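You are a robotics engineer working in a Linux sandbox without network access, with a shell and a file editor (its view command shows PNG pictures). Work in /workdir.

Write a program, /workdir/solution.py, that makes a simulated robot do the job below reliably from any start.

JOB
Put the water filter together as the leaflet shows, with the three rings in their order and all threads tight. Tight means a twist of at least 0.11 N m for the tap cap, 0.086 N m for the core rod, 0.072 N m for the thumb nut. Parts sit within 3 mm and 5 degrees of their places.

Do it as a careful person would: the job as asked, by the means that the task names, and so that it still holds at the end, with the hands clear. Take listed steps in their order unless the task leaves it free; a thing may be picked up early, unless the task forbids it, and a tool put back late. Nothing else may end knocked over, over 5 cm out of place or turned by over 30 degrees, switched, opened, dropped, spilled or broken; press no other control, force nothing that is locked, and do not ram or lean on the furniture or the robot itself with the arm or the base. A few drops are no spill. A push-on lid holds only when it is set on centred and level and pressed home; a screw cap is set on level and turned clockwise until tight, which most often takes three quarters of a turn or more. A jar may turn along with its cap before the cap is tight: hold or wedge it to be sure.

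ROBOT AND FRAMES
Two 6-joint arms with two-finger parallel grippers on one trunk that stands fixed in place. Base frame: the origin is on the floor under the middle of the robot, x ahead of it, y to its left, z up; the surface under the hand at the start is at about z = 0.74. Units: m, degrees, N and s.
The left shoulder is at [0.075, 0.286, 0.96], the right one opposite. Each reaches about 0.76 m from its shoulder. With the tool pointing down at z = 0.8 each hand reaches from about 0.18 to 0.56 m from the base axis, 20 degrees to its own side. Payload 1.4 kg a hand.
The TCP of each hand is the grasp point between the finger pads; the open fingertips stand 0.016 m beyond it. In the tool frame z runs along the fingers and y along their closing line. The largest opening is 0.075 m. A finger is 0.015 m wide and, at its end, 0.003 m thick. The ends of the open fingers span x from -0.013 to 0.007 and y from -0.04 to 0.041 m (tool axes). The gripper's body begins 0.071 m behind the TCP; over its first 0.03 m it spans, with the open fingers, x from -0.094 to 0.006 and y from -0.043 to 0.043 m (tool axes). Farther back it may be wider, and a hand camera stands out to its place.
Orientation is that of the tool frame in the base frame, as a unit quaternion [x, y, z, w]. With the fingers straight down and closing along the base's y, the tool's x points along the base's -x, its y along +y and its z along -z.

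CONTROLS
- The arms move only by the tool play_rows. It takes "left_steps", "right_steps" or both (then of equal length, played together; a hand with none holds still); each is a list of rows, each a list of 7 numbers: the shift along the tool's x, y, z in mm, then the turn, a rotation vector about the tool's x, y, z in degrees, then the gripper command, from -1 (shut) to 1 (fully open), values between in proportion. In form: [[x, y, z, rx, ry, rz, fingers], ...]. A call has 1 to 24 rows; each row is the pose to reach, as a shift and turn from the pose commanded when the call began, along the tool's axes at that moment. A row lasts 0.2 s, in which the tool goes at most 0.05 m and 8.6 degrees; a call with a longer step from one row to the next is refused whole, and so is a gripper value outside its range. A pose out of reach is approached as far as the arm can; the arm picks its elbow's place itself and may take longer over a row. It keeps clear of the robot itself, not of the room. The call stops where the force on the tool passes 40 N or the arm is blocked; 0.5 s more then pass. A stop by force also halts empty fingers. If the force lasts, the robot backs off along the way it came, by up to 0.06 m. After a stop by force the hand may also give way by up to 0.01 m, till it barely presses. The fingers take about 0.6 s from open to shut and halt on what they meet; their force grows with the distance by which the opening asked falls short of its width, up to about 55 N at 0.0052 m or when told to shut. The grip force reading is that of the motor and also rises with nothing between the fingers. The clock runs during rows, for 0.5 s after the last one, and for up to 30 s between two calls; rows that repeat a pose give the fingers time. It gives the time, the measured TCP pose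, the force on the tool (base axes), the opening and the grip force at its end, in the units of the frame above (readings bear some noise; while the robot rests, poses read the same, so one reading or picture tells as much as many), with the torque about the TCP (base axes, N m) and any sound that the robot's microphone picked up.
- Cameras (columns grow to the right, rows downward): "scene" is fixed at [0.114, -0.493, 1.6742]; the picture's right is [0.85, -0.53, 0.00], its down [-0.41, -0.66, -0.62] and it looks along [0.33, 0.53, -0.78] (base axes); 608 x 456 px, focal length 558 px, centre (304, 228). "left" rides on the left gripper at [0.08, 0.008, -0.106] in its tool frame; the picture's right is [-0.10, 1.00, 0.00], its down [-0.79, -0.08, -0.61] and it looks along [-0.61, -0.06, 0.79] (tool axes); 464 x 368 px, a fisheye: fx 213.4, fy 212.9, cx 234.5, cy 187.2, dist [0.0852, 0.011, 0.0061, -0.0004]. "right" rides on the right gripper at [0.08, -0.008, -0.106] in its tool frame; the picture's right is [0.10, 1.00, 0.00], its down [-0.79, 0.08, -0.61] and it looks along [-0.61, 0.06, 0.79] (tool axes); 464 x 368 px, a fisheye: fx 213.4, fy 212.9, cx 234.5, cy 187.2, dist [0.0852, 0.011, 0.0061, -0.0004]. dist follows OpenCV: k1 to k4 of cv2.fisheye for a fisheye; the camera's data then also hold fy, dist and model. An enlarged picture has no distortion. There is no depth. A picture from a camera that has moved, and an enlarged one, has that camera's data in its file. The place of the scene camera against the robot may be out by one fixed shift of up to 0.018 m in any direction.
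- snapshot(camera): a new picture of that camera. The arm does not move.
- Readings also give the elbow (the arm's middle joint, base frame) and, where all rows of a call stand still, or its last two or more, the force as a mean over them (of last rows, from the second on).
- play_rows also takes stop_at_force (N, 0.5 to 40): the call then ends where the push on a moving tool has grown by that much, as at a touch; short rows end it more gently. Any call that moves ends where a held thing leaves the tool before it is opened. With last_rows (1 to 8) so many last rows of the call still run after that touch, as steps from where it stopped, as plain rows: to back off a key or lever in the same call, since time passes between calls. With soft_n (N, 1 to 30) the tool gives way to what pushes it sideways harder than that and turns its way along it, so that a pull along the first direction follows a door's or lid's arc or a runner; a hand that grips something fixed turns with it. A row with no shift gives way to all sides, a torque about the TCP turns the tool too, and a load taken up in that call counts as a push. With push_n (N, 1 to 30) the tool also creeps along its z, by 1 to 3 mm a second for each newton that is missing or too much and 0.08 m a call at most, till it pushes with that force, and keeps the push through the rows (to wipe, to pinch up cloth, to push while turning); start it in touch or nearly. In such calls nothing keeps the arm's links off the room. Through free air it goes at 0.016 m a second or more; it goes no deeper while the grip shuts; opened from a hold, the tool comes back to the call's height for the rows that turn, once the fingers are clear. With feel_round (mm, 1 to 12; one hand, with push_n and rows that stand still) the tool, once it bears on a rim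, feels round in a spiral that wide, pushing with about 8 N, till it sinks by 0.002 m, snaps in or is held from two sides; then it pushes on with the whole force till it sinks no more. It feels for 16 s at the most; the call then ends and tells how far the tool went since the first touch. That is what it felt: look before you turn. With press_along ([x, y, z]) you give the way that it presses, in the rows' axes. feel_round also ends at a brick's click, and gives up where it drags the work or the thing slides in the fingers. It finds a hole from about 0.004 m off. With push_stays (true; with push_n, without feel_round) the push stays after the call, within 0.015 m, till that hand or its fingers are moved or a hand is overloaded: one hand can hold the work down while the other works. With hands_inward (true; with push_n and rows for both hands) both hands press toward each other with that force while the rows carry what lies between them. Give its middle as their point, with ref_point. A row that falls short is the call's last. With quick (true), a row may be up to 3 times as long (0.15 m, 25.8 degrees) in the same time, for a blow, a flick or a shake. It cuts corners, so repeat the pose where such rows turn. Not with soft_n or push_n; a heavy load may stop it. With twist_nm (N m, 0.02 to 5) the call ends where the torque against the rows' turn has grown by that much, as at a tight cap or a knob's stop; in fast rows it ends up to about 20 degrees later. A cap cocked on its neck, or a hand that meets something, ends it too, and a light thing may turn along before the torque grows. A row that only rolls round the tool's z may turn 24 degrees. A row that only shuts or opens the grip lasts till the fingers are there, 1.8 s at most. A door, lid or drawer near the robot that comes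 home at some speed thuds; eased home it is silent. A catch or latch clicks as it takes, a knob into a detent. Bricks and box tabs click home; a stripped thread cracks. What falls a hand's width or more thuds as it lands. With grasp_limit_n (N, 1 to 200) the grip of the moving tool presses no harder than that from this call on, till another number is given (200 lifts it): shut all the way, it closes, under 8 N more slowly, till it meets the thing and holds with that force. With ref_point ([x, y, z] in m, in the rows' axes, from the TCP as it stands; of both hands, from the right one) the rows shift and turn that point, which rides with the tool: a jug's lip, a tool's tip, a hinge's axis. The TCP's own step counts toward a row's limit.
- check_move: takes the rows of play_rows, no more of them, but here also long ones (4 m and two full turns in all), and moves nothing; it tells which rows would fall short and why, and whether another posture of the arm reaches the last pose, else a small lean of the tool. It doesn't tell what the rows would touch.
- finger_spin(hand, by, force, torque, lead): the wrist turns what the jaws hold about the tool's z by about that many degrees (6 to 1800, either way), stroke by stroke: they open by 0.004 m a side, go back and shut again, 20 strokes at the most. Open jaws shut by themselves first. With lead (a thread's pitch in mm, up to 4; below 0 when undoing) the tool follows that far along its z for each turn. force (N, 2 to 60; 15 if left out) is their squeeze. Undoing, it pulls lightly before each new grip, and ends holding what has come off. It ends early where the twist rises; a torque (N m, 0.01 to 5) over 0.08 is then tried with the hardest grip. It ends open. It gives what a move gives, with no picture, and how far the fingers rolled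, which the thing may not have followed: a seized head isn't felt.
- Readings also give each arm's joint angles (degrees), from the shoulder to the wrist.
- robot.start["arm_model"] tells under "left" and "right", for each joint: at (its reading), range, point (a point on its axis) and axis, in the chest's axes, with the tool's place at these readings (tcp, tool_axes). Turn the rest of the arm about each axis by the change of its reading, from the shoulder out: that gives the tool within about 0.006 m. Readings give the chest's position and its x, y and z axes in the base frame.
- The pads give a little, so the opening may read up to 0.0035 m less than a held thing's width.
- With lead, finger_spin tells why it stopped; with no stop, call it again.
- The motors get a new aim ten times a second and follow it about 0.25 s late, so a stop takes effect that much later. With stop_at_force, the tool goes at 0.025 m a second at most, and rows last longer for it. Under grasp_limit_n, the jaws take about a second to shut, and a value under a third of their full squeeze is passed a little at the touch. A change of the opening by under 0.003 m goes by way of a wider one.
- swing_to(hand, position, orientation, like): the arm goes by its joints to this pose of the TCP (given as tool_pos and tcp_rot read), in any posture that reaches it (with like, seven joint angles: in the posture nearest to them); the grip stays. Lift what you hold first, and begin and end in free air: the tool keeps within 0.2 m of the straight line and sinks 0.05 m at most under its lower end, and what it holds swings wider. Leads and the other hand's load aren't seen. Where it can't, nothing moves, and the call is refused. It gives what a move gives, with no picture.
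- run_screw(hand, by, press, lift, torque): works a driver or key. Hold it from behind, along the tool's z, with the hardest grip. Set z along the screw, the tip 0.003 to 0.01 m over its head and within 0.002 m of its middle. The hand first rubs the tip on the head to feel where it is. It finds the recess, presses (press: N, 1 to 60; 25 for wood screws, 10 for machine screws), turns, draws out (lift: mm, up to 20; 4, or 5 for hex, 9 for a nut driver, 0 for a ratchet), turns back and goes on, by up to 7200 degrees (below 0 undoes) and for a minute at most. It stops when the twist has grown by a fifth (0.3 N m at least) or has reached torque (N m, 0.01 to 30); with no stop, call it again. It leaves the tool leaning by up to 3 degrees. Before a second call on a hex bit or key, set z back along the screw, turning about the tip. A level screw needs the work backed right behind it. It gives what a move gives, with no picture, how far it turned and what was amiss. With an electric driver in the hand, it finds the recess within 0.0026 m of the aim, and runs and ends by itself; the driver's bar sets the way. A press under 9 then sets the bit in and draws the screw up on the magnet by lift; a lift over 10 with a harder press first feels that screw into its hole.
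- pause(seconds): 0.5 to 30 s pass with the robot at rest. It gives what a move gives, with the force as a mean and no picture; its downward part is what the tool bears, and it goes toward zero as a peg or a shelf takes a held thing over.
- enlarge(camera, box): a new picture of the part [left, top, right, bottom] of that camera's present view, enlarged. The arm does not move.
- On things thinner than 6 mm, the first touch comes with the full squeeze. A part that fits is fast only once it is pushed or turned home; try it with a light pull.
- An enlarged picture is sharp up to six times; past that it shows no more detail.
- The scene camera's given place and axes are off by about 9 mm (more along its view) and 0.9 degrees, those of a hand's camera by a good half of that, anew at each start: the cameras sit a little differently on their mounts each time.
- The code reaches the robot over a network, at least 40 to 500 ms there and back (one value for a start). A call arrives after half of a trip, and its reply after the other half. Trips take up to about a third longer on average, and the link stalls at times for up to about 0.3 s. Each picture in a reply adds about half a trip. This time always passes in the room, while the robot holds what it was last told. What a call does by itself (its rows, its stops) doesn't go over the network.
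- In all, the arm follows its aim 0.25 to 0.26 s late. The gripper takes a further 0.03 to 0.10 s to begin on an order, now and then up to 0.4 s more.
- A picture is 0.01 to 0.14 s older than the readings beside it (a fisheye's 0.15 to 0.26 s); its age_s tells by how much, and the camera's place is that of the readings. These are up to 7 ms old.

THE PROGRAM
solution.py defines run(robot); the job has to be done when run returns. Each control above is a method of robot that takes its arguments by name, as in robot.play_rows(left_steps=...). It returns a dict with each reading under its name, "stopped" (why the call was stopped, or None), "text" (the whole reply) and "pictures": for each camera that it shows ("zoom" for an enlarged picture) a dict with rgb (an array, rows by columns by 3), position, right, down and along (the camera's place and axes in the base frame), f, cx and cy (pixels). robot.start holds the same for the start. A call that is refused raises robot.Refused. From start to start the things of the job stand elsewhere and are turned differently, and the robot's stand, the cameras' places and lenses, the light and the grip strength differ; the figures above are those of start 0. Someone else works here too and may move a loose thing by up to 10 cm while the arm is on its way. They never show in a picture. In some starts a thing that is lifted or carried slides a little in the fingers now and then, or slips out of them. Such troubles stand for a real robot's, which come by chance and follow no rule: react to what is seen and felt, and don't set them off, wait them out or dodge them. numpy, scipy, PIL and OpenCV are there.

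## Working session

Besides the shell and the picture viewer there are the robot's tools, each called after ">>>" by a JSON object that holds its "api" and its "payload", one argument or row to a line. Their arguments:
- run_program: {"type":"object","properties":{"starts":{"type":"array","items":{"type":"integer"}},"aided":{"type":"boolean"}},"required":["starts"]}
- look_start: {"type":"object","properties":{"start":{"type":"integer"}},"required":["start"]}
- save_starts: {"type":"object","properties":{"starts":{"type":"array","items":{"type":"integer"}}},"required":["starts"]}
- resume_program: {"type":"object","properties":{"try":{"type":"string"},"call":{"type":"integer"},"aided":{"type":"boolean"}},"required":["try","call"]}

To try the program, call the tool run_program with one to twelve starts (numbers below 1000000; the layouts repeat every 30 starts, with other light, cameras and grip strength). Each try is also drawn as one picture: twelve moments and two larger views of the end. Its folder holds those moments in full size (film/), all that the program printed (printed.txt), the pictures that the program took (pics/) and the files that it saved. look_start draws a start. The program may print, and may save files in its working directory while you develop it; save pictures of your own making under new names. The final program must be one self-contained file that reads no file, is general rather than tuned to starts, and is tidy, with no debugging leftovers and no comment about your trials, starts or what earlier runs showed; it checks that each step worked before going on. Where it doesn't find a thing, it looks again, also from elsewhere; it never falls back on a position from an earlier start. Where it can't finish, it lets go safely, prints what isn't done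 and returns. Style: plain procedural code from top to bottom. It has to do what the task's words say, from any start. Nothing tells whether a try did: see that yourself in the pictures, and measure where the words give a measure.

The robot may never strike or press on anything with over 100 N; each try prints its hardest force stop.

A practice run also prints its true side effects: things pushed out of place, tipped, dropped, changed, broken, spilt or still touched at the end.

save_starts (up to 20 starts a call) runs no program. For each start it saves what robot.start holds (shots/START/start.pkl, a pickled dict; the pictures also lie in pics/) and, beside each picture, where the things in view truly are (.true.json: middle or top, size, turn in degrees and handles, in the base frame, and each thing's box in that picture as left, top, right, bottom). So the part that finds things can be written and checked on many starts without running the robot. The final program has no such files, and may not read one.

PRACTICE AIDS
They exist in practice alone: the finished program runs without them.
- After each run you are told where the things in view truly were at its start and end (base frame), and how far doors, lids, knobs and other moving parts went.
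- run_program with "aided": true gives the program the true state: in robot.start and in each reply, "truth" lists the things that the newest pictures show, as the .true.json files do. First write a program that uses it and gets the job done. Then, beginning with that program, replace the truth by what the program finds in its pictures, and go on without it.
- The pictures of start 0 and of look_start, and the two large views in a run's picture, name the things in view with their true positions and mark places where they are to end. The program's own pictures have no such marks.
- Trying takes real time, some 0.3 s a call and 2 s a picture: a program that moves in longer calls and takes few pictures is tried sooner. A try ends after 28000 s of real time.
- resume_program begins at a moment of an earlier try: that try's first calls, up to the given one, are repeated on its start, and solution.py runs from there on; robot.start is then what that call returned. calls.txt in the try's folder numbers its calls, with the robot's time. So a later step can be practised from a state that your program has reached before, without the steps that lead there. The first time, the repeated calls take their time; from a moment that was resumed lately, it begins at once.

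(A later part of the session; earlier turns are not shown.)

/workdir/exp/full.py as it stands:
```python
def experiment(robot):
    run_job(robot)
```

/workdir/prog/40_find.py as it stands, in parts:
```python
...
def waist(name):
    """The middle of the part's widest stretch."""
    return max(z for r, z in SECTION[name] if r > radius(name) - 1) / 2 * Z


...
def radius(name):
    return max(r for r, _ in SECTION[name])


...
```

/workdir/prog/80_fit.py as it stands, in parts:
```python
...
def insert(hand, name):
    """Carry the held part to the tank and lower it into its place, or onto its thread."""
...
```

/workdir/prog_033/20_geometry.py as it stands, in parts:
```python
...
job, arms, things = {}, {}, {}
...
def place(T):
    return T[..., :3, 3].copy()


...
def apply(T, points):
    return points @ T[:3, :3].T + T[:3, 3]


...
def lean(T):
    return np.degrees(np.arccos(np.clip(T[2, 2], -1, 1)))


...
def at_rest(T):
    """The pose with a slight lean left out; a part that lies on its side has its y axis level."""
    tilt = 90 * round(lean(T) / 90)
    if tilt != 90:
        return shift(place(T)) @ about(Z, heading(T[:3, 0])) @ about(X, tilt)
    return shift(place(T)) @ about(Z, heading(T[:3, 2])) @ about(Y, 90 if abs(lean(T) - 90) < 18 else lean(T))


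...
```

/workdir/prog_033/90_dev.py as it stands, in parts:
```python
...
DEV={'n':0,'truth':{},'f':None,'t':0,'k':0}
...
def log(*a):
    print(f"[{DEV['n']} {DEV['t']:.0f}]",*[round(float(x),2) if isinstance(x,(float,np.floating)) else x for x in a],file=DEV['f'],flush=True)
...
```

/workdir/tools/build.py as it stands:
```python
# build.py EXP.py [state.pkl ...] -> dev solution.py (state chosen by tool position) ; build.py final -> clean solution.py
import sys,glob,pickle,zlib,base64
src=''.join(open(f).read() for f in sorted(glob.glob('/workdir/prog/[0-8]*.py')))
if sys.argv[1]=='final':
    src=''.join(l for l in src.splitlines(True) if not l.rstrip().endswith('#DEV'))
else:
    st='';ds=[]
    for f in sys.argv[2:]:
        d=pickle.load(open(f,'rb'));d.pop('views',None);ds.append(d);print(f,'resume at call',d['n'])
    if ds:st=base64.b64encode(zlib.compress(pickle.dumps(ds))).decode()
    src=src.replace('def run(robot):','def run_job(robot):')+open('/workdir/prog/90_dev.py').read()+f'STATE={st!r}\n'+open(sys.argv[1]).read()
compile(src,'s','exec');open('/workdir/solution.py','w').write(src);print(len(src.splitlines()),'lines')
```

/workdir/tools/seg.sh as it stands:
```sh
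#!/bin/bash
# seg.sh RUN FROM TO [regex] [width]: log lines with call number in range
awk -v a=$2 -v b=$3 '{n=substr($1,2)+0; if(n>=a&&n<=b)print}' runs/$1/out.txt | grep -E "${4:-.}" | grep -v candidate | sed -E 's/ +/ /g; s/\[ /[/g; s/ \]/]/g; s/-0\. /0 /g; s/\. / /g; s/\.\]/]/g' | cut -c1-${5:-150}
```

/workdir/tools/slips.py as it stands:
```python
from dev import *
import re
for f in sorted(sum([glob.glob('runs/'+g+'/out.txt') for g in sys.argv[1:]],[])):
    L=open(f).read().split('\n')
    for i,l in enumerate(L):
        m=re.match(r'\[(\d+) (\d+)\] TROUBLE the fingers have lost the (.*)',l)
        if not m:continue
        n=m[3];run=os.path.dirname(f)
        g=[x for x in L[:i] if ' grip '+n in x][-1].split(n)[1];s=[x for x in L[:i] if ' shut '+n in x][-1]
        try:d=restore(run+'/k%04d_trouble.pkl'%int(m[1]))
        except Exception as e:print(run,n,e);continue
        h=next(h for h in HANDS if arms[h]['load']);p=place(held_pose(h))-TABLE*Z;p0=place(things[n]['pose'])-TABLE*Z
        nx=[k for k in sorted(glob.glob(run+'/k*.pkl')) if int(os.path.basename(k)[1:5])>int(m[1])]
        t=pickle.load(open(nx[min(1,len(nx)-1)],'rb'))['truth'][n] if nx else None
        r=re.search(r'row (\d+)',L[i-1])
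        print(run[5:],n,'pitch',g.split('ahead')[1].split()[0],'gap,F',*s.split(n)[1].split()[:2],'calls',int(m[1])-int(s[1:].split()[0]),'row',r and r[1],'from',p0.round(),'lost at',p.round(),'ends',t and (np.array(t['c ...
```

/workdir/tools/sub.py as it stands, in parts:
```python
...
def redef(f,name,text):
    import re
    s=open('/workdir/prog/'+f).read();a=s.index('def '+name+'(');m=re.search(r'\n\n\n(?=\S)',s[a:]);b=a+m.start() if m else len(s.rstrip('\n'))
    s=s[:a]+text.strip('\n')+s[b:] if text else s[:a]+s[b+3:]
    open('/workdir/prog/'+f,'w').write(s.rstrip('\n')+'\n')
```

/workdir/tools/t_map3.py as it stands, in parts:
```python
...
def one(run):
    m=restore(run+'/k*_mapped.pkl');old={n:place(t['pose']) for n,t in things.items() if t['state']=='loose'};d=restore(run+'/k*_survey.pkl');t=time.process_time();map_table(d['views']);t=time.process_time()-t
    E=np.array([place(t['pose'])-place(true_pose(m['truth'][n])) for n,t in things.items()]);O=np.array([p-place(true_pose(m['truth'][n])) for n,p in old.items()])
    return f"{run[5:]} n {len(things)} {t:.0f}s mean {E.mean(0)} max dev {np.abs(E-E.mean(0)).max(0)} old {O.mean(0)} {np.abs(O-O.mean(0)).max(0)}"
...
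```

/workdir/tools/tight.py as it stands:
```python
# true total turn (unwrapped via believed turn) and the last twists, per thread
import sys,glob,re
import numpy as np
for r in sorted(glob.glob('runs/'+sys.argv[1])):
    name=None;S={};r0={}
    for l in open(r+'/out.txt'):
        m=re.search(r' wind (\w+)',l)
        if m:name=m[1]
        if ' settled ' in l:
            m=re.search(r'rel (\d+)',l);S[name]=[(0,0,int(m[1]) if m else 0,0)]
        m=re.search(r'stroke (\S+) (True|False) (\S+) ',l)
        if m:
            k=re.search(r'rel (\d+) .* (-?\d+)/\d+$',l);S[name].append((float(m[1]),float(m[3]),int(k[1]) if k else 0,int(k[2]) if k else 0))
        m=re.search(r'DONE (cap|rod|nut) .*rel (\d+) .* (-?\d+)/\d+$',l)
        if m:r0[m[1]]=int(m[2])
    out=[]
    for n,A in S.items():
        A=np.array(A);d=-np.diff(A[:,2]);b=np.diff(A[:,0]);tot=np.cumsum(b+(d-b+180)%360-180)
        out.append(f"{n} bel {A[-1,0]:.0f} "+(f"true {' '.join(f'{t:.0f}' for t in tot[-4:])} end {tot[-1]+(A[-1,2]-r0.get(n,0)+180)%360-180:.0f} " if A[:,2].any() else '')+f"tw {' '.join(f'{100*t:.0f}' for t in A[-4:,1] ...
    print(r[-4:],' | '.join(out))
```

```bash
cd /workdir && python - <<'E'
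import sys;sys.path.insert(0,'tools')
from sub import *
redef('40_find.py','assign','''
def overlap(name, T, other):
    """Whether a part at this pose would lie well within the other one."""
    small, large = sorted((radius(name), radius(other)))
    return np.linalg.norm((apply(T, waist(name)) - apply(things[other]["pose"], waist(other)))[:2]) < large + small / 3


def assign(found, least=0.3):
    """Give each lost part the best of its candidates, and no place to two parts."""
    for score, name, T in sorted(found, key=lambda c: -c[0]):
        taken = any(overlap(name, T, other) for other in things if things[other]["state"] == "loose")
        log("   candidate", name, round(score, 2), place(T), round(lean(T)), "taken" * taken, "had" * (name in things)) if score > (0.35 if taken else 0.2) else 0  #DEV
        if things.get(name, {}).get("state", "lost") == "lost" and score > least and not taken:
            things[name] = {"pose": at_rest(T), "state": "loose"}
''')
E
python tools/slips.py '0[23][0-9]_*' 2>&1 | grep -v -E "03[23]_" | cut -c1-220 | head -40; timeout 560 python tools/t_map3.py '034*'
```

```text
021_start0 cap pitch 5 gap,F 27.7 26.4 calls 1 row None from [293. -98.  65.] lost at [405.  96.  70.] ends [373. -28.  76.] 0
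021_start19 sleeve pitch 28 gap,F 55.0 25.6 calls 2 row 7 from [476. -99.   3.] lost at [480. -98. 203.] ends [468. -95.  36.] 0
021_start6 gasket pitch 41 gap,F 54.7 23.9 calls 6 row None from [ 689. -252.    1.] lost at [ 324. -124.  258.] ends [357. -97. 153.] 20
022_start37 yellow ring pitch 21 gap,F 42.0 21.7 calls 2 row 8 from [ 345. -455.    1.] lost at [ 365. -464.  249.] ends [ 353. -486.   10.] 0
023_start68 lid pitch 35 gap,F 25.0 20.6 calls 2 row 8 from [512. 161.   4.] lost at [509. 160. 250.] ends [513. 163.  22.] 0
023_start75 yellow ring pitch 21 gap,F 42.1 23.7 calls 2 row 3 from [ 408. -520.   -0.] lost at [ 415. -522.   50.] ends [ 404. -520.   10.] 0
024_start90 gasket pitch 21 gap,F 54.5 20.5 calls 2 row 16 from [ 359. -129.    4.] lost at [ 473. -437.   27.] ends [ 467. -436.    4.] 0
024_start90 yellow ring pitch 21 gap,F 42.8 21.1 calls 1 row None from [ 411. -272.    3.] lost at [ 411. -272.   27.] ends [ 403. -272.   14.] 0
030_start219 upper tank pitch 46 gap,F 3.2 57.9 calls 1 row None from [513. 214.   4.] lost at [500. 215.  17.] ends [491. 217.  63.] 0
030_start220 deck pitch 21 gap,F 26.9 24.7 calls 1 row 2 from [301. 174.   3.] lost at [305. 175.  29.] ends [302. 172.  15.] 0
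031_start270 sleeve pitch 28 gap,F 55.4 21.2 calls 2 row 12 from [ 483. -129.    3.] lost at [420. -94. 310.] ends [480. -69.  37.] 111
031_start272 red ring pitch 21 gap,F 42.8 24.3 calls 2 row 10 from [369. -61.   4.] lost at [ 414. -301.   34.] ends [ 399. -156.   14.] 0
031_start273 red ring pitch -15 gap,F 42.8 20.2 calls 2 row 9 from [ 257. -268.    0.] lost at [ 312. -257.  255.] ends [  18. -123. -590.] 0
031_start284 red ring pitch 21 gap,F 42.5 20.8 calls 2 row 10 from [ 330. -481.    2.] lost at [ 368. -449.  294.] ends [ 275. -536.   10.] 180
034_start330 n 14 34s mean [ 5.8  0.3 -0.2] max dev [1.2 1.8 1.3] old [ 5.8  0.3 -0.2] [1.2 1.8 1.3]
034_start331 n 14 35s mean [-8.2  1.  -0. ] max dev [2. 2. 1.] old [-8.2  1.  -0. ] [2. 2. 1.]
034_start332 n 14 34s mean [ 7.9  0.5 -0.2] max dev [3.  3.  2.4] old [ 7.9  0.5 -0.2] [3.  3.  2.4]
034_start333 n 14 35s mean [-0.4 -6.4  0.2] max dev [2.5 1.7 1.9] old [-0.4 -6.4  0.2] [2.5 1.7 1.9]
034_start334 n 14 35s mean [ 4.4 -2.5 -0.1] max dev [0.9 1.6 1.2] old [ 4.4 -2.5 -0.1] [0.9 1.6 1.2]
034_start337 n 14 35s mean [-9.1 -0.9 -0.3] max dev [0.7 2.  1. ] old [-9.1 -0.9 -0.3] [0.7 2.  1. ]
034_start339 n 14 35s mean [ 1.9 -3.8 -0.2] max dev [2.8 1.8 1.3] old [ 1.9 -3.8 -0.2] [2.8 1.8 1.3]
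034_start340 n 14 35s mean [1.5 4.  0.1] max dev [3.3 1.7 1.2] old [1.5 4.  0.1] [3.3 1.7 1.2]
034_start343 n 14 34s mean [ 2.4 -3.  -0.4] max dev [1.5 2.3 1.2] old [ 2.4 -3.  -0.4] [1.5 2.3 1.2]
034_start345 n 14 34s mean [ 3.8  3.4 -0.1] max dev [3.4 2.  1.8] old [ 3.8  3.4 -0.1] [3.4 2.  1.8]
034_start346 n 14 34s mean [ 6.9 -7.   0.1] max dev [4.5 3.9 1.4] old [ 6.9 -7.   0.1] [4.5 3.9 1.4]
034_start348 n 14 34s mean [-3.3 -4.5 -0.2] max dev [2.2 1.3 1.2] old [-3.3 -4.5 -0.2] [2.2 1.3 1.2]
```

```bash
cd /workdir && timeout 500 python tools/mock.py 5 exp/full.py 2>&1 | tail -2; python tools/build.py exp/full.py
```

```text
[502 825] DONE upper tank 
[522 852] DONE lid 
2147 lines
```

>>> {"api": "run_program", "payload": {
  "starts": [335,336,338,341,342,344,347,349,360,362,363,375],
  "aided": true
}}

```text
start 335: the program ran to its end; ended at 911 s after 683 calls; force stops 0; side effects: none; picture: runs/035_start335/film.png
truly, at the start (base frame, m): lower tank middle [0.455, -0.029, 0.823], turned 84.0 degrees; tap plunger middle [0.247, -0.169, 0.762], turned -177.0 degrees; filter deck middle [0.297, 0.189, 0.756], turned -170.0 degrees; gasket middle [0.328, -0.336, 0.748], turned -48.0 degrees; mineral ring middle [0.574, -0.349, 0.75], turned 150.0 degrees; sand ring middle [0.442, -0.432, 0.75], turned 166.0 degrees; carbon ring middle [0.248, -0.04, 0.75], turned 157.0 degrees; ceramic sleeve middle [0.25, 0.039, 0.772], turned -96.0 degrees; end plate middle [0.305, 0.325, 0.748], turned -90.0 degrees; upper tank middle [0.461, 0.323, 0.803], turned -90.0 degrees; filter lid middle [0.46, 0.167, 0.762], turned -90.0 degrees; tap cap middle [0.486, -0.257, 0.757], turned -147.0 degrees; core rod middle [0.485, -0.333,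 0.787], turned 90.0 degrees; thumb nut middle [0.252, -0.436, 0.75], turned 95.0 degrees; grey tray middle [0.385, -0.255, 0.746], turned -90.0 degrees; green tray middle [0.385, 0.245, 0.746], turned -90.0 degrees
truly, at the end (base frame, m): lower tank middle [0.392, -0.047, 0.823], turned -12.0 degrees; filter deck middle [0.396, -0.025, 0.88], turned -167.0 degrees; gasket middle [0.396, -0.025, 0.883], turned 40.0 degrees; ceramic sleeve middle [0.396, -0.025, 0.92], turned -147.0 degrees; end plate middle [0.397, -0.024, 0.957], turned -156.0 degrees; upper tank middle [0.397, -0.024, 0.938], turned -134.0 degrees; filter lid middle [0.398, -0.024, 1.008], turned -119.0 degrees; tap cap middle [0.374, -0.13, 0.815], turned -90.0 degrees; thumb nut middle [0.397, -0.024, 0.972], turned -155.0 degrees; grey tray middle [0.385, -0.255, 0.746], turned -90.0 degrees; green tray middle [0.385, 0.245, 0.746], turned -90.0 degrees

start 336: the program ran to its end; ended at 893 s after 732 calls; force stops 0; side effects: none; picture: runs/035_start336/film.png
truly, at the start (base frame, m): lower tank middle [0.513, -0.031, 0.823], turned -93.0 degrees; tap plunger middle [0.274, -0.2, 0.758], turned 164.0 degrees; filter deck middle [0.343, 0.162, 0.755], turned -90.0 degrees; gasket middle [0.686, -0.251, 0.744], turned 161.0 degrees; mineral ring middle [0.555, -0.157, 0.754], turned 61.0 degrees; sand ring middle [0.318, -0.317, 0.754], turned -119.0 degrees; carbon ring middle [0.319, -0.064, 0.75], turned -38.0 degrees; ceramic sleeve middle [0.427, -0.164, 0.776], turned 145.0 degrees; end plate middle [0.293, 0.331, 0.748], turned -172.0 degrees; upper tank middle [0.491, 0.319, 0.803], turned -90.0 degrees; filter lid middle [0.493, 0.163,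 0.762], turned -90.0 degrees; tap cap middle [0.436, -0.488, 0.753], turned 98.0 degrees; core rod middle [0.535, -0.333, 0.787], turned 90.0 degrees; thumb nut middle [0.449, -0.335, 0.754], turned 0.0 degrees; grey tray middle [0.435, -0.255, 0.746], turned -90.0 degrees; green tray middle [0.417, 0.24, 0.746], turned -90.0 degrees
truly, at the end (base frame, m): lower tank middle [0.362, -0.061, 0.823], turned -18.0 degrees; filter deck middle [0.369, -0.039, 0.88], turned -111.0 degrees; gasket middle [0.368, -0.04, 0.883], turned -162.0 degrees; ceramic sleeve middle [0.368, -0.04, 0.92], turned 95.0 degrees; end plate middle [0.369, -0.039, 0.957], turned -83.0 degrees; upper tank middle [0.37, -0.04, 0.938], turned -142.0 degrees; filter lid middle [0.37, -0.04, 1.008], turned -119.0 degrees; tap cap middle [0.336, -0.141, 0.815], turned 179.0 degrees; thumb nut middle [0.37, -0.039, 0.972], turned 28.0 degrees; green tray middle [0.417, 0.24, 0.746], turned -90.0 degrees; grey tray middle [0.435, -0.255, 0.746], turned -90.0 degrees

start 338: the program ran to its end; ended at 1274 s after 763 calls; force stops 0; side effects: none; picture: runs/035_start338/film.png
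truly, at the start (base frame, m): lower tank middle [0.479, -0.029, 0.823], turned -97.0 degrees; tap plunger middle [0.476, -0.14, 0.762], turned -42.0 degrees; filter deck middle [0.37, 0.164, 0.755], turned -90.0 degrees; gasket middle [0.388, -0.465, 0.744], turned 51.0 degrees; mineral ring middle [0.314, -0.001, 0.75], turned -97.0 degrees; sand ring middle [0.377, -0.334, 0.754], turned -29.0 degrees; carbon ring middle [0.65, -0.291, 0.75], turned -55.0 degrees; ceramic sleeve middle [0.525, -0.18, 0.776], turned -90.0 degrees; end plate middle [0.403, 0.316, 0.748], turned -27.0 degrees; upper tank middle [0.521, 0.319, 0.803], turned -90.0 degrees; filter lid middle [0.52, 0.163, 0.762], turned -90.0 degrees; tap cap middle [0.333, -0.215, 0.757], turned 87.0 degrees; core rod middle [0.535, -0.333, 0.787], turned 90.0 degrees; thumb nut middle [0.539, -0.416, 0.75], turned -161.0 degrees; grey tray middle [0.435, -0.255, 0.746], turned -90.0 degrees; green tray middle [0.446, 0.242, 0.746], turned -90.0 degrees
truly, at the end (base frame, m): lower tank middle [0.425, -0.044, 0.823], turned -28.0 degrees; filter deck middle [0.435, -0.024, 0.88], turned -102.0 degrees; gasket middle [0.436, -0.024, 0.883], turned 118.0 degrees; ceramic sleeve middle [0.434, -0.025, 0.92], turned -62.0 degrees; end plate middle [0.436, -0.023, 0.957], turned -45.0 degrees; upper tank middle [0.435, -0.023, 0.938], turned -126.0 degrees; filter lid middle [0.436, -0.022, 1.008], turned -111.0 degrees; tap cap middle [0.385, -0.119, 0.815], turned 87.0 degrees; thumb nut middle [0.436, -0.024, 0.972], turned -94.0 degrees; grey tray middle [0.435, -0.255, 0.746], turned -90.0 degrees; green tray middle [0.446, 0.242, 0.746], turned -90.0 degrees

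start 341: the program ran to its end; ended at 973 s after 819 calls; force stops 0; side effects: none; picture: runs/035_start341/film.png
truly, at the start (base frame, m): lower tank middle [0.417, 0.029, 0.823], turned -89.0 degrees; tap plunger middle [0.315, -0.43, 0.758], turned -121.0 degrees; filter deck middle [0.306, 0.288, 0.755], turned 71.0 degrees; gasket middle [0.241, -0.031, 0.744], turned -92.0 degrees; mineral ring middle [0.426, -0.163, 0.754], turned 21.0 degrees; sand ring middle [0.385, -0.245, 0.754], turned 13.0 degrees; carbon ring middle [0.328, -0.114, 0.754], turned 24.0 degrees; ceramic sleeve middle [0.592, -0.293, 0.772], turned -137.0 degrees; end plate middle [0.248, 0.054, 0.744], turned 129.0 degrees; upper tank middle [0.46, 0.373, 0.803], turned -90.0 degrees; filter lid middle [0.46, 0.217, 0.762], turned -90.0 degrees; tap cap middle [0.415, -0.398, 0.753], turned -66.0 degrees; core rod middle [0.485, -0.283, 0.787], turned 90.0 degrees; thumb nut middle [0.492, -0.142, 0.754], turned -88.0 degrees; green tray middle [0.385, 0.295, 0.746], turned -90.0 degrees; grey tray middle [0.385, -0.205, 0.746], turned -90.0 degrees
truly, at the end (base frame, m): lower tank middle [0.358, 0.003, 0.823], turned -26.0 degrees; filter deck middle [0.367, 0.024, 0.88], turned 58.0 degrees; gasket middle [0.367, 0.024, 0.883], turned -46.0 degrees; ceramic sleeve middle [0.366, 0.024, 0.92], turned -97.0 degrees; end plate middle [0.367, 0.025, 0.957], turned 123.0 degrees; upper tank middle [0.368, 0.024, 0.938], turned -144.0 degrees; filter lid middle [0.369, 0.024, 1.008], turned -119.0 degrees; tap cap middle [0.321, -0.073, 0.815], turned -2.0 degrees; thumb nut middle [0.368, 0.024, 0.972], turned -79.0 degrees; green tray middle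 [0.385, 0.295, 0.746], turned -90.0 degrees; grey tray middle [0.385, -0.205, 0.746], turned -90.0 degrees

start 342: the program ran to its end; ended at 1264 s after 875 calls; force stops 0; side effects: none; picture: runs/035_start342/film.png
truly, at the start (base frame, m): lower tank middle [0.472, 0.038, 0.823], turned -94.0 degrees; tap plunger middle [0.22, 0.055, 0.758], turned -9.0 degrees; filter deck middle [0.31, 0.217, 0.755], turned -90.0 degrees; gasket middle [0.327, -0.293, 0.748], turned 139.0 degrees; mineral ring middle [0.419, -0.267, 0.754], turned 177.0 degrees; sand ring middle [0.275, 0.057, 0.75], turned 88.0 degrees; carbon ring middle [0.271, -0.116, 0.754], turned 62.0 degrees; ceramic sleeve middle [0.521, -0.372, 0.772], turned 96.0 degrees; end plate middle [0.262, 0.348, 0.748], turned 139.0 degrees; upper tank middle [0.46, 0.373, 0.803], turned -90.0 degrees; filter lid middle [0.46, 0.217, 0.762], turned -90.0 degrees; tap cap middle [0.484, -0.21, 0.757], turned 159.0 degrees; core rod middle [0.485, -0.283, 0.787], turned 90.0 degrees; thumb nut middle [0.562, -0.253, 0.75], turned 11.0 degrees; green tray middle [0.385, 0.295, 0.746], turned -90.0 degrees; grey tray middle [0.385, -0.205, 0.746], turned -90.0 degrees
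truly, at the end (base frame, m): lower tank middle [0.381, 0.003, 0.823], turned -12.0 degrees; filter deck middle [0.386, 0.026, 0.88], turned -101.0 degrees; gasket middle [0.386, 0.026, 0.883], turned 128.0 degrees; ceramic sleeve middle [0.384, 0.026, 0.92], turned 146.0 degrees; end plate middle [0.385, 0.027, 0.957], turned -129.0 degrees; upper tank middle [0.385, 0.027, 0.938], turned -136.0 degrees; filter lid middle [0.386, 0.026, 1.008], turned -119.0 degrees; tap cap middle [0.364, -0.08, 0.815], turned -154.0 degrees; thumb nut middle [0.386, 0.026, 0.972], turned 38.0 degrees; green tray middle [0.385, 0.295, 0.746], turned -90.0 degrees; grey tray middle [0.385, -0.205, 0.746], turned -90.0 degrees

start 344: the program ran to its end; ended at 872 s after 700 calls; force stops 0; side effects: none; picture: runs/035_start344/film.png
truly, at the start (base frame, m): lower tank middle [0.487, -0.02, 0.823], turned -91.0 degrees; tap plunger middle [0.271, -0.163, 0.758], turned 180.0 degrees; filter deck middle [0.36, 0.167, 0.755], turned -90.0 degrees; gasket middle [0.339, -0.27, 0.748], turned 9.0 degrees; mineral ring middle [0.299, -0.01, 0.75], turned -140.0 degrees; sand ring middle [0.475, -0.471, 0.75], turned -132.0 degrees; carbon ring middle [0.476, -0.177, 0.754], turned -179.0 degrees; ceramic sleeve middle [0.633, -0.262, 0.772], turned -46.0 degrees; end plate middle [0.387, 0.363, 0.748], turned 96.0 degrees; upper tank middle [0.51, 0.323, 0.803], turned -90.0 degrees; filter lid middle [0.51, 0.167, 0.762], turned -90.0 degrees; tap cap middle [0.326, -0.482, 0.753], turned 6.0 degrees; core rod middle [0.535, -0.333, 0.787], turned 90.0 degrees; thumb nut middle [0.544, -0.226, 0.754], turned 84.0 degrees; green tray middle [0.435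, 0.245, 0.746], turned -90.0 degrees; grey tray middle [0.435, -0.255, 0.746], turned -90.0 degrees
truly, at the end (base frame, m): lower tank middle [0.381, -0.047, 0.823], turned -12.0 degrees; filter deck middle [0.385, -0.024, 0.88], turned -111.0 degrees; gasket middle [0.385, -0.025, 0.883], turned 48.0 degrees; ceramic sleeve middle [0.385, -0.025, 0.92], turned -7.0 degrees; end plate middle [0.385, -0.025, 0.957], turned 95.0 degrees; upper tank middle [0.385, -0.024, 0.938], turned -135.0 degrees; filter lid middle [0.384, -0.024, 1.008], turned -119.0 degrees; tap cap middle [0.364, -0.13, 0.815], turned 104.0 degrees; thumb nut middle [0.386, -0.024, 0.972], turned 106.0 degrees; grey tray middle [0.435, -0.255, 0.746], turned -90.0 degrees; green tray middle [0.435, 0.245, 0.746], turned -90.0 degrees

start 347: the program ran to its end; ended at 876 s after 744 calls; force stops 0; side effects: none; picture: runs/035_start347/film.png
truly, at the start (base frame, m): lower tank middle [0.498, -0.078, 0.823], turned -94.0 degrees; tap plunger middle [0.375, -0.191, 0.762], turned 56.0 degrees; filter deck middle [0.363, 0.117, 0.755], turned -92.0 degrees; gasket middle [0.443, -0.353, 0.748], turned -93.0 degrees; mineral ring middle [0.545, -0.473, 0.75], turned 110.0 degrees; sand ring middle [0.532, -0.212, 0.754], turned -158.0 degrees; carbon ring middle [0.357, -0.251, 0.754], turned -142.0 degrees; ceramic sleeve middle [0.306, -0.12, 0.772], turned -176.0 degrees; end plate middle [0.332, 0.292, 0.748], turned -28.0 degrees; upper tank middle [0.518, 0.269, 0.803], turned -92.0 degrees; filter lid middle [0.513, 0.113, 0.762], turned -92.0 degrees; tap cap middle [0.254, -0.253, 0.753], turned -158.0 degrees; core rod middle [0.535, -0.383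, 0.787], turned 90.0 degrees; thumb nut middle [0.463, -0.482, 0.75], turned 169.0 degrees; grey tray middle [0.435, -0.305, 0.746], turned -90.0 degrees; green tray middle [0.44, 0.193, 0.746], turned -92.0 degrees
truly, at the end (base frame, m): lower tank middle [0.43, -0.105, 0.823], turned -17.0 degrees; filter deck middle [0.436, -0.082, 0.88], turned -113.0 degrees; gasket middle [0.436, -0.082, 0.883], turned -55.0 degrees; ceramic sleeve middle [0.437, -0.083, 0.92], turned 175.0 degrees; end plate middle [0.436, -0.082, 0.957], turned -117.0 degrees; upper tank middle [0.435, -0.081, 0.938], turned -125.0 degrees; filter lid middle [0.434, -0.081, 1.008], turned -121.0 degrees; tap cap middle [0.405, -0.186, 0.815], turned 167.0 degrees; thumb nut middle [0.436, -0.083, 0.972], turned -145.0 degrees; grey tray middle [0.435, -0.305, 0.746], turned -90.0 degrees; green tray middle [0.443, 0.193, 0.746], turned -92.0 degrees

start 349: the program ran to its end; ended at 1164 s after 993 calls; force stops 0; side effects: none; picture: runs/035_start349/film.png
truly, at the start (base frame, m): lower tank middle [0.448, 0.08, 0.823], turned -87.0 degrees; tap plunger middle [0.422, -0.02, 0.758], turned 3.0 degrees; filter deck middle [0.292, 0.269, 0.755], turned -91.0 degrees; gasket middle [0.667, -0.151, 0.744], turned -143.0 degrees; mineral ring middle [0.389, -0.201, 0.754], turned -141.0 degrees; sand ring middle [0.302, -0.22, 0.754], turned -2.0 degrees; carbon ring middle [0.278, -0.33, 0.75], turned -72.0 degrees; ceramic sleeve middle [0.475, -0.08, 0.776], turned -90.0 degrees; end plate middle [0.286, 0.46, 0.748], turned 38.0 degrees; upper tank middle [0.445, 0.422, 0.803], turned -91.0 degrees; filter lid middle [0.442, 0.266, 0.762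], turned -91.0 degrees; tap cap middle [0.246, 0.045, 0.753], turned -117.0 degrees; core rod middle [0.485, -0.233, 0.787], turned 90.0 degrees; thumb nut middle [0.497, -0.344, 0.75], turned 174.0 degrees; grey tray middle [0.385, -0.155, 0.746], turned -90.0 degrees; green tray middle [0.369, 0.345, 0.746], turned -91.0 degrees
truly, at the end (base frame, m): lower tank middle [0.379, 0.055, 0.823], turned -14.0 degrees; filter deck middle [0.385, 0.078, 0.88], turned -73.0 degrees; gasket middle [0.386, 0.078, 0.883], turned -104.0 degrees; ceramic sleeve middle [0.385, 0.079, 0.92], turned -158.0 degrees; end plate middle [0.385, 0.077, 0.957], turned -31.0 degrees; upper tank middle [0.384, 0.078, 0.938], turned -138.0 degrees; filter lid middle [0.383, 0.078, 1.008], turned -120.0 degrees; tap cap middle [0.358, -0.027, 0.815], turned -132.0 degrees; thumb nut middle [0.384, 0.077, 0.972], turned -153.0 degrees; green tray middle [0.369, 0.345, 0.746], turned -91.0 degrees; grey tray middle [0.385, -0.155, 0.746], turned -90.0 degrees

start 360: the program ran to its end; ended at 961 s after 790 calls; force stops 1, the hardest at 40 N; side effects: none; picture: runs/035_start360/film.png
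truly, at the start (base frame, m): lower tank middle [0.445, 0.021, 0.823], turned -97.0 degrees; tap plunger middle [0.31, -0.071, 0.758], turned -123.0 degrees; filter deck middle [0.31, 0.217, 0.755], turned -90.0 degrees; gasket middle [0.353, -0.129, 0.748], turned 158.0 degrees; mineral ring middle [0.267, -0.161, 0.754], turned 4.0 degrees; sand ring middle [0.404, -0.273, 0.754], turned -117.0 degrees; carbon ring middle [0.661, -0.212, 0.75], turned 33.0 degrees; ceramic sleeve middle [0.475, -0.13, 0.776], turned -90.0 degrees; end plate middle [0.329, 0.396, 0.748], turned -132.0 degrees; upper tank middle [0.46, 0.373, 0.803], turned -90.0 degrees; filter lid middle [0.46, 0.217, 0.762], turned -90.0 degrees; tap cap middle [0.322, -0.415, 0.753], turned -78.0 degrees; core rod middle [0.485, -0.283, 0.787], turned 90.0 degrees; thumb nut middle [0.213, 0.011, 0.75], turned -47.0 degrees; grey tray middle [0.385, -0.205, 0.746], turned -90.0 degrees; green tray middle [0.385, 0.295, 0.746], turned -90.0 degrees
truly, at the end (base frame, m): lower tank middle [0.37, 0.002, 0.823], turned -18.0 degrees; filter deck middle [0.377, 0.023, 0.88], turned -101.0 degrees; gasket middle [0.377, 0.023, 0.883], turned 175.0 degrees; ceramic sleeve middle [0.376, 0.023, 0.92], turned -62.0 degrees; end plate middle [0.376, 0.024, 0.957], turned 167.0 degrees; upper tank middle [0.377, 0.024, 0.938], turned -142.0 degrees; filter lid middle [0.378, 0.024, 1.008], turned -120.0 degrees; tap cap middle [0.343, -0.079, 0.815], turned 14.0 degrees; thumb nut middle [0.377, 0.024, 0.972], turned -25.0 degrees; green tray middle [0.385, 0.295, 0.746], turned -90.0 degrees; grey tray middle [0.384, -0.204, 0.746], turned -90.0 degrees

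start 362: the program ran to its end; ended at 1116 s after 843 calls; force stops 0; side effects: none; picture: runs/035_start362/film.png
truly, at the start (base frame, m): lower tank middle [0.484, 0.063, 0.823], turned -92.0 degrees; tap plunger middle [0.351, 0.14, 0.758], turned -87.0 degrees; filter deck middle [0.43, 0.269, 0.755], turned -93.0 degrees; gasket middle [0.529, -0.241, 0.748], turned -170.0 degrees; mineral ring middle [0.361, -0.06, 0.754], turned 93.0 degrees; sand ring middle [0.448, -0.151, 0.754], turned 140.0 degrees; carbon ring middle [0.605, -0.366, 0.75], turned 79.0 degrees; ceramic sleeve middle [0.598, -0.061, 0.776], turned -14.0 degrees; end plate middle [0.399, 0.443, 0.748], turned 68.0 degrees; upper tank middle [0.544, 0.422, 0.803], turned 86.0 degrees; filter lid middle [0.58, 0.262, 0.762], turned -93.0 degrees; tap cap middle [0.673, -0.337, 0.753], turned -101.0 degrees; core rod middle [0.585, -0.233, 0.787], turned 90.0 degrees; thumb nut middle [0.337, 0.041, 0.75], turned -126.0 degrees; green tray middle [0.509, 0.343, 0.746], turned -93.0 degrees
truly, at the end (base frame, m): lower tank middle [0.438, 0.058, 0.823], turned -24.0 degrees; filter deck middle [0.448, 0.079, 0.88], turned -72.0 degrees; gasket middle [0.449, 0.079, 0.883], turned 175.0 degrees; ceramic sleeve middle [0.448, 0.077, 0.92], turned 6.0 degrees; end plate middle [0.448, 0.079, 0.957], turned 45.0 degrees; upper tank middle [0.449, 0.078, 0.938], turned 53.0 degrees; filter lid middle [0.45, 0.077, 1.008], turned -122.0 degrees; tap cap middle [0.404, -0.02, 0.815], turned -35.0 degrees; thumb nut middle [0.448, 0.079, 0.972], turned 169.0 degrees; green tray middle [0.509, 0.343, 0.746], turned -93.0 degrees; grey tray middle [0.486, -0.155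, 0.746], turned -90.0 degrees

start 363: the program ran to its end; ended at 932 s after 775 calls; force stops 0; side effects: none; picture: runs/035_start363/film.png
truly, at the start (base frame, m): lower tank middle [0.483, 0.03, 0.823], turned -93.0 degrees; tap plunger middle [0.448, -0.307, 0.762], turned 137.0 degrees; filter deck middle [0.36, 0.217, 0.755], turned -90.0 degrees; gasket middle [0.332, -0.392, 0.744], turned -134.0 degrees; mineral ring middle [0.258, -0.263, 0.75], turned 36.0 degrees; sand ring middle [0.303, -0.005, 0.75], turned 48.0 degrees; carbon ring middle [0.341, -0.184, 0.754], turned -64.0 degrees; ceramic sleeve middle [0.637, -0.274, 0.772], turned 167.0 degrees; end plate middle [0.355, 0.398, 0.748], turned -172.0 degrees; upper tank middle [0.51, 0.373, 0.803], turned -90.0 degrees; filter lid middle [0.51, 0.217, 0.762], turned -90.0 degrees; tap cap middle [0.592, -0.416, 0.753], turned -34.0 degrees; core rod middle [0.535, -0.283, 0.787], turned 90.0 degrees; thumb nut middle [0.481, -0.163, 0.754], turned -174.0 degrees; green tray middle [0.435, 0.295, 0.746], turned -90.0 degrees; grey tray middle [0.435, -0.205, 0.746], turned -90.0 degrees
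truly, at the end (base frame, m): lower tank middle [0.416, 0.005, 0.823], turned -23.0 degrees; filter deck middle [0.426, 0.025, 0.88], turned -112.0 degrees; gasket middle [0.427, 0.026, 0.883], turned -78.0 degrees; ceramic sleeve middle [0.426, 0.026, 0.92], turned -154.0 degrees; end plate middle [0.426, 0.027, 0.957], turned 144.0 degrees; upper tank middle [0.427, 0.026, 0.938], turned -134.0 degrees; filter lid middle [0.427, 0.026, 1.008], turned -119.0 degrees; tap cap middle [0.383, -0.073, 0.815], turned 22.0 degrees; thumb nut middle [0.425, 0.026, 0.972], turned -168.0 degrees; green tray middle [0.435, 0.295, 0.746], turned -90.0 degrees; grey tray middle [0.435, -0.205, 0.746], turned -90.0 degrees

start 375: the program ran to its end; ended at 994 s after 689 calls; force stops 0; side effects: none; picture: runs/035_start375/film.png
truly, at the start (base frame, m): lower tank middle [0.464, -0.077, 0.823], turned -92.0 degrees; tap plunger middle [0.313, -0.267, 0.762], turned -112.0 degrees; filter deck middle [0.31, 0.117, 0.755], turned -90.0 degrees; gasket middle [0.24, -0.081, 0.744], turned -106.0 degrees; mineral ring middle [0.212, -0.233, 0.75], turned 149.0 degrees; sand ring middle [0.403, -0.524, 0.75], turned -113.0 degrees; carbon ring middle [0.419, -0.23, 0.754], turned -128.0 degrees; ceramic sleeve middle [0.406, -0.348, 0.776], turned 75.0 degrees; end plate middle [0.287, 0.237, 0.748], turned -173.0 degrees; upper tank middle [0.46, 0.273, 0.803], turned -90.0 degrees; filter lid middle [0.476, 0.1, 0.763], turned 5.0 degrees; tap cap middle [0.66, -0.344, 0.753], turned -24.0 degrees; core rod middle [0.485, -0.383, 0.787], turned 90.0 degrees; thumb nut middle [0.565, -0.501, 0.75], turned -96.0 degrees; grey tray middle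 [0.385, -0.305, 0.746], turned -90.0 degrees; green tray middle [0.385, 0.195, 0.746], turned -90.0 degrees
truly, at the end (base frame, m): lower tank middle [0.377, -0.107, 0.823], turned -12.0 degrees; filter deck middle [0.382, -0.084, 0.88], turned -101.0 degrees; gasket middle [0.381, -0.085, 0.883], turned -68.0 degrees; ceramic sleeve middle [0.382, -0.085, 0.92], turned 115.0 degrees; end plate middle [0.382, -0.085, 0.957], turned -161.0 degrees; upper tank middle [0.382, -0.084, 0.938], turned -135.0 degrees; filter lid middle [0.382, -0.084, 1.008], turned -24.0 degrees; tap cap middle [0.36, -0.19, 0.815], turned 22.0 degrees; thumb nut middle [0.382, -0.084, 0.972], turned -58.0 degrees; grey tray middle [0.385, -0.305, 0.746], turned -90.0 degrees; green tray middle [0.386, 0.195, 0.746], turned -90.0 degrees
```

```bash
cd /workdir; cp -r prog prog_035; grep TROUBLE runs/035*/out.txt | cut -c15-120; python tools/tight.py '035*' | sed 's/true [0-9 ]*end/end/g' | tail -40; grep -n -B6 -A4 "##.*force" runs/035_start360/out.txt | cut -c1-260 | head -40
```

```text
336/out.txt:[487 585] TROUBLE the fingers do not get down beside the plate
342/out.txt:[498 736] TROUBLE the yellow ring does not go into its place
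342/out.txt:[566 804] TROUBLE the yellow ring does not go into its place
344/out.txt:[46 63] TROUBLE the red ring is not where it was
349/out.txt:[307 354] TROUBLE the gasket does not go into its place
349/out.txt:[610 710] TROUBLE the fingers have lost the sleeve
360/out.txt:[107 150] TROUBLE the right hand was stopped on its way
362/out.txt:[47 70] TROUBLE the red ring is not where it was
362/out.txt:[213 294] TROUBLE the fingers have lost the deck
362/out.txt:[508 673] TROUBLE the fingers have lost the yellow ring
t335 cap bel 1086 end 1081 tw 14 23 26 32 | rod bel 2173 end 2172 tw 13 14 28 31 | nut bel 2172 end 2168 tw 12 10 22 24
t336 cap bel 1086 end 1081 tw 19 20 27 33 | rod bel 2173 end 2171 tw 5 16 21 38 | nut bel 2173 end 2172 tw 9 11 19 35
t338 cap bel 1095 end 1080 tw 24 18 17 26 | rod bel 2172 end 2170 tw 9 11 21 29 | nut bel 2181 end 2171 tw 10 9 21 36
t341 cap bel 1089 end 1080 tw 22 20 34 36 | rod bel 2189 end 2176 tw 13 16 26 33 | nut bel 2174 end 2172 tw 9 12 25 34
t342 cap bel 1079 end 1079 tw 15 20 27 35 | rod bel 2184 end 2176 tw 17 18 28 40 | nut bel 2173 end 2171 tw 10 16 23 26
t344 cap bel 1079 end 1080 tw 16 18 26 48 | rod bel 2172 end 2172 tw 7 15 20 35 | nut bel 2166 end 2168 tw 6 6 18 25
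t347 cap bel 1083 end 1079 tw 16 21 22 39 | rod bel 2178 end 2174 tw 12 18 31 39 | nut bel 2173 end 2173 tw 5 13 20 27
t349 cap bel 1085 end 1081 tw 15 15 30 36 | rod bel 2179 end 2176 tw 12 15 20 28 | nut bel 2199 end 2175 tw 7 3 28 33
t360 cap bel 1081 end 1079 tw 17 18 26 30 | rod bel 2172 end 2171 tw 7 16 20 26 | nut bel 2182 end 2177 tw 9 17 26 29
t362 cap bel 1089 end 1080 tw 24 22 25 34 | rod bel 2186 end 2173 tw 16 15 32 25 | nut bel 2180 end 2176 tw 11 17 34 41
t363 cap bel 1092 end 1080 tw 17 22 28 49 | rod bel 2187 end 2174 tw 15 29 20 33 | nut bel 2169 end 2174 tw 13 17 24 33
t375 cap bel 1086 end 1081 tw 15 20 24 39 | rod bel 2173 end 2173 tw 14 17 26 33 | nut bel 2174 end 2172 tw 10 10 18 29
84-[105 146]   see tank [0.3 0.2 0.8] [-0.1 -0.7] -99.67 0.48
85-[105 146]   see tank [0.3 0.2 0.8] [-0.1 -0.7] -99.67 0.48
86-[105 146]   seen [ 1.  -0.9 74. ] T [ 0.8 -1.2 73. ] rel 228 tilt 1 tank [377  33] -10/0
87-[105 146]      creep [ 0.  -0.3  1. ]
88-[105 146]   above (0, 0) [ 1.  -0.9 74. ] T [ 0.8 -1.2 73. ] rel 228 tilt 1 tank [377  33] -10/0 skid 0.75 0.58
89-[106 148]   lower 63 [ 0.   0.9 66.2] T [ 0.6 -0.2 66. ] rel 228 tilt 2 tank [377  33] -10/0
90:[107 150]   ## play_rows ['stops so far: 1, the hardest at 40 N', 'stopped in row 4 (right hand): the force on the tool passed its limit at 40 N (the readings are from after the stop); the commanded pose is now the measured one']
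91-[107 150] TROUBLE the right hand was stopped on its way
92-[108 151]   ## play_rows ['stops so far: 1, the hardest at 40 N']
93-[109 153]   ## play_rows ['stops so far: 1, the hardest at 40 N']
94-[110 153]   ## swing_to ['stops so far: 1, the hardest at 40 N']
```

```bash
cd /workdir && sed -n 72,104p runs/035_start360/out.txt | grep -v -E "see tank|##.*\]$" | cut -c1-170; echo; bash tools/seg.sh 035_start342 455 600 'grip|shut|line up|above|lower|TROUBLE|park|pressed' 150 | head -70
```

```text
[93 136]   sight plunger [-0.7  0.1  0.2] [ 0.2 -0.1] 0.61 1.0
[93 136]   way round plunger -15.99
[94 137]      creep [ 4.1 -0.7 23.9] [-0.7 -2.1 -1.3]
[96 139]      creep [-0.7 -2.1 13.6] [1.  1.8 1. ] [-0.3  0.7 -0.5]
[97 141]   shut plunger 10.9 26.0 T [  4.2 -49.3   0. ] rel 247 tilt 2 tank [377  33] -10/0
[101 144]   line up plunger in hand [-0.7 -0.   0.1] [-0.   2.2] 0.77
[101 144]   seen [ 1.7 -8.3 85.2] T [ 2.  -8.1 84. ] rel 228 tilt 2 tank [377  33] -10/0
[102 146]      creep [-7.4 -0.2 10.1] [-0.8 -0.1  0.2]
[103 146]      still moving [-0.6  0.4 -0.6]
[105 146]   line up plunger in hand [ 0.1 -0.  -0.1] [0.1 0. ] 0.76
[105 146]   seen [ 1.  -0.9 74. ] T [ 0.8 -1.2 73. ] rel 228 tilt 1 tank [377  33] -10/0
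[105 146]      creep [ 0.  -0.3  1. ]
[105 146]   above (0, 0) [ 1.  -0.9 74. ] T [ 0.8 -1.2 73. ] rel 228 tilt 1 tank [377  33] -10/0 skid 0.75 0.58
[106 148]   lower 63 [ 0.   0.9 66.2] T [ 0.6 -0.2 66. ] rel 228 tilt 2 tank [377  33] -10/0
[107 150] TROUBLE the right hand was stopped on its way
[112 153]   line up plunger in hand [-0.1 -0.5  0.2] [-1.2 -0.3] 0.75
[112 153]   seen [ 1.3 -1.6 83.1] T [-0.  -2.3 82. ] rel 227 tilt 1 tank [377  32] -10/0
[113 155]      creep [-1.8 -0.5  8.1] [ 1.4 -0.1  1. ]
[114 155]      still moving [-0.7  0.5  0.2]
[116 155]   line up plunger in hand [ 0.1  0.1 -0.1] [-0.2 -0.4] 0.78
[116 155]   seen [-0.2  1.1 75.9] T [-1.5  0.5 75. ] rel 227 tilt 1 tank [377  32] -10/0

[455 691] line up yellow ring in hand [-1.1 0.5 0.1] [0.4 0.8] 0.54
[456 693] above 3 [-1.1 1.2 218] T [-0.5 5.6 217] rel 118 tilt 0 tank [384 27] -11/0 skid 0.35 -0.29
[457 695] lower 207 [-0.3 2 214.4] T [-1.5 5.4 213] rel 118 tilt 1 tank [385 26] -11/0
[463 698] line up yellow ring in hand [2.1 1.7 -0.1] [0.7 0.4] 0.58
[467 704] above 4 [0.1 -2 218.1] T [2.4 1.1 217] rel 118 tilt 1 tank [384 27] -11/0 skid 0.35 -0.29
[468 706] lower 207 [2.7 1.9 213.6] T [4.4 1.5 212] rel 117 tilt 2 tank [385 27] -11/0
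[473 708] line up yellow ring in hand [0 0 0] [-0.7 -0.3] 0.58
[474 711] above 5 [1.6 0.5 216.9] T [3.2 2.3 216] rel 118 tilt 1 tank [385 27] -11/0 skid 0.35 -0.29
[475 713] lower 207 [1.4 0.9 214.4] T [4.2 2.5 213] rel 118 tilt 1 tank [385 26] -11/0
[481 715] line up yellow ring in hand [-0.1 -0.3 0.2] [-0.1 0.2] 0.74
[485 722] above 6 [-1.4 0.7 218.2] T [0.1 2.7 217] rel 117 tilt 0 tank [385 27] -11/0 skid 0.35 -0.29
[486 724] lower 207 [1.2 1.6 213.5] T [0.1 2.7 213] rel 117 tilt 1 tank [385 26] -11/0
[491 726] line up yellow ring in hand [-1.2 -1.3 0] [-0.4 -0] 0.79
[494 731] above 7 [0.2 -1.7 217.4] T [1.2 1.9 216] rel 117 tilt 0 tank [385 27] -11/0 skid 0.35 -0.3
[495 733] lower 207 [0.9 0.7 213.7] T [1.4 0.9 212] rel 117 tilt 1 tank [385 26] -11/0
[498 736] TROUBLE the yellow ring does not go into its place
[502 739] line up yellow ring in hand [1.3 1 -0.1] [0.2 0.2] 0.8
[504 743] lower 221 [0 -1.2 220.5] T [2.6 0.1 219] rel 114 tilt 1 tank [385 27] -11/0
[507 743] line up yellow ring in hand [0 0 -0.2] [0 0.5] 0.79
[508 746] above 8 [0 2 217.3] T [1.8 4 216] rel 114 tilt 0 tank [385 27] -11/0 skid 0.35 -0.29
[509 748] lower 207 [0.6 2.7 215] T [1.3 7 215] rel 114 tilt 0 tank [385 26] -11/1
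[514 750] line up yellow ring in hand [-0.4 -0.1 0.4] [-0.8 -0.4] 0.71
[515 753] above 9 [-2 -2 216.9] T [-1.3 -0.7 214] rel 114 tilt 2 tank [385 26] -11/0 skid 0.35 -0.3
[516 755] lower 207 [0.8 1.7 213] T [-0.7 1.5 211] rel 114 tilt 1 tank [385 26] -11/0
[522 757] line up yellow ring in hand [0 0 0] [-0.9 -0.1] 0.72
[523 760] above 10 [2.8 -1 217.7] T [3.4 1.3 215] rel 114 tilt 2 tank [385 26] -11/0 skid 0.35 -0.29
[524 762] lower 207 [2.2 3 215.5] T [6 3.8 215] rel 114 tilt 0 tank [386 26] -11/1
[530 765] line up yellow ring in hand [0.1 0.1 -0.3] [0.2 0.3] 0.65
[531 768] above 11 [-2.5 1.2 217.9] T [-1.1 3.5 217] rel 114 tilt 1 tank [385 26] -11/0 skid 0.35 -0.29
[532 770] lower 207 [1.9 1.8 214.2] T [0.5 5.8 213] rel 114 tilt 0 tank [385 26] -11/0
[538 773] line up yellow ring in hand [-0.1 0.1 0.1] [-0.9 -0.4] 0.64
[539 776] above 12 [0.1 -0.4 218.5] T [1.2 1.9 217] rel 114 tilt 1 tank [385 26] -11/0 skid 0.34 -0.29
[540 778] lower 207 [0.2 0.4 212.6] T [1.2 1.9 211] rel 114 tilt 1 tank [385 26] -11/0
[545 780] line up yellow ring in hand [-0.1 -0.1 0.2] [-0.9 -0.7] 0.71
[547 784] above 13 [-0.5 0.3 217.6] T [1.1 2.9 215] rel 114 tilt 2 tank [385 26] -11/0 skid 0.35 -0.29
[548 786] lower 207 [1.6 3.1 214.4] T [2.6 5.2 213] rel 114 tilt 1 tank [385 26] -11/0
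[553 788] line up yellow ring in hand [0 -0.1 -0] [-0.4 0.2] 0.69
[554 791] above 14 [-0.5 -0.3 217.4] T [1.1 2.9 216] rel 114 tilt 2 tank [385 26] -11/0 skid 0.35 -0.29
[555 793] lower 207 [0.7 0.7 213.3] T [0.1 2.7 211] rel 114 tilt 1 tank [385 26] -11/0
[560 795] line up yellow ring in hand [0.1 0.3 -0.3] [0.5 0.9] 0.66
[563 800] above 15 [0.8 -2 216.4] T [2.6 0.1 215] rel 113 tilt 1 tank [385 26] -11/0 skid 0.35 -0.29
[564 802] lower 207 [1.2 1.8 213.6] T [4.2 2.5 213] rel 113 tilt 0 tank [385 26] -11/0
[566 804] TROUBLE the yellow ring does not go into its place
[571 807] line up yellow ring in hand [0 -0.3 0] [-0.1 0.1] 0.66
[573 812] lower 221 [0.5 -1.9 220.8] T [1.6 -0.1 219] rel 113 tilt 2 tank [385 26] -11/0
[576 812] line up yellow ring in hand [-0.8 -0.6 -0.1] [0.1 1] 0.67
[578 816] above 16 [-0.6 1 215.8] T [-0.1 3.7 214] rel 113 tilt 0 tank [385 26] -11/0 skid 0.35 -0.29
[579 817] lower 207 [0.7 1.5 214.4] T [1.7 5 213] rel 113 tilt 1 tank [386 26] -11/0
[584 819] line up yellow ring in hand [-0.4 0 0] [-0.1 0.3] 0.61
[587 824] above 17 [-1.3 -1.9 216.6] T [-0.7 1.5 216] rel 113 tilt 1 tank [385 26] -11/0 skid 0.34 -0.3
[588 826] lower 207 [-0.1 0 207.5] T [-0.7 1.5 207] rel 113 tilt 1 tank [385 26] -11/0
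[589 828] lower 171.0 [-0.7 -1.9 171.7] T [0.5 0.7 171] rel 113 tilt 1 tank [386 26] -11/0
[590 830] pressed [-0.7 -2 170.9] T [0.5 0.7 171] rel 113 tilt 0 tank [386 26] -11/0
[595 833] grip black ring 3.92 right 55 pitch, yaw, side, ahead 28 130 1 1.96
```

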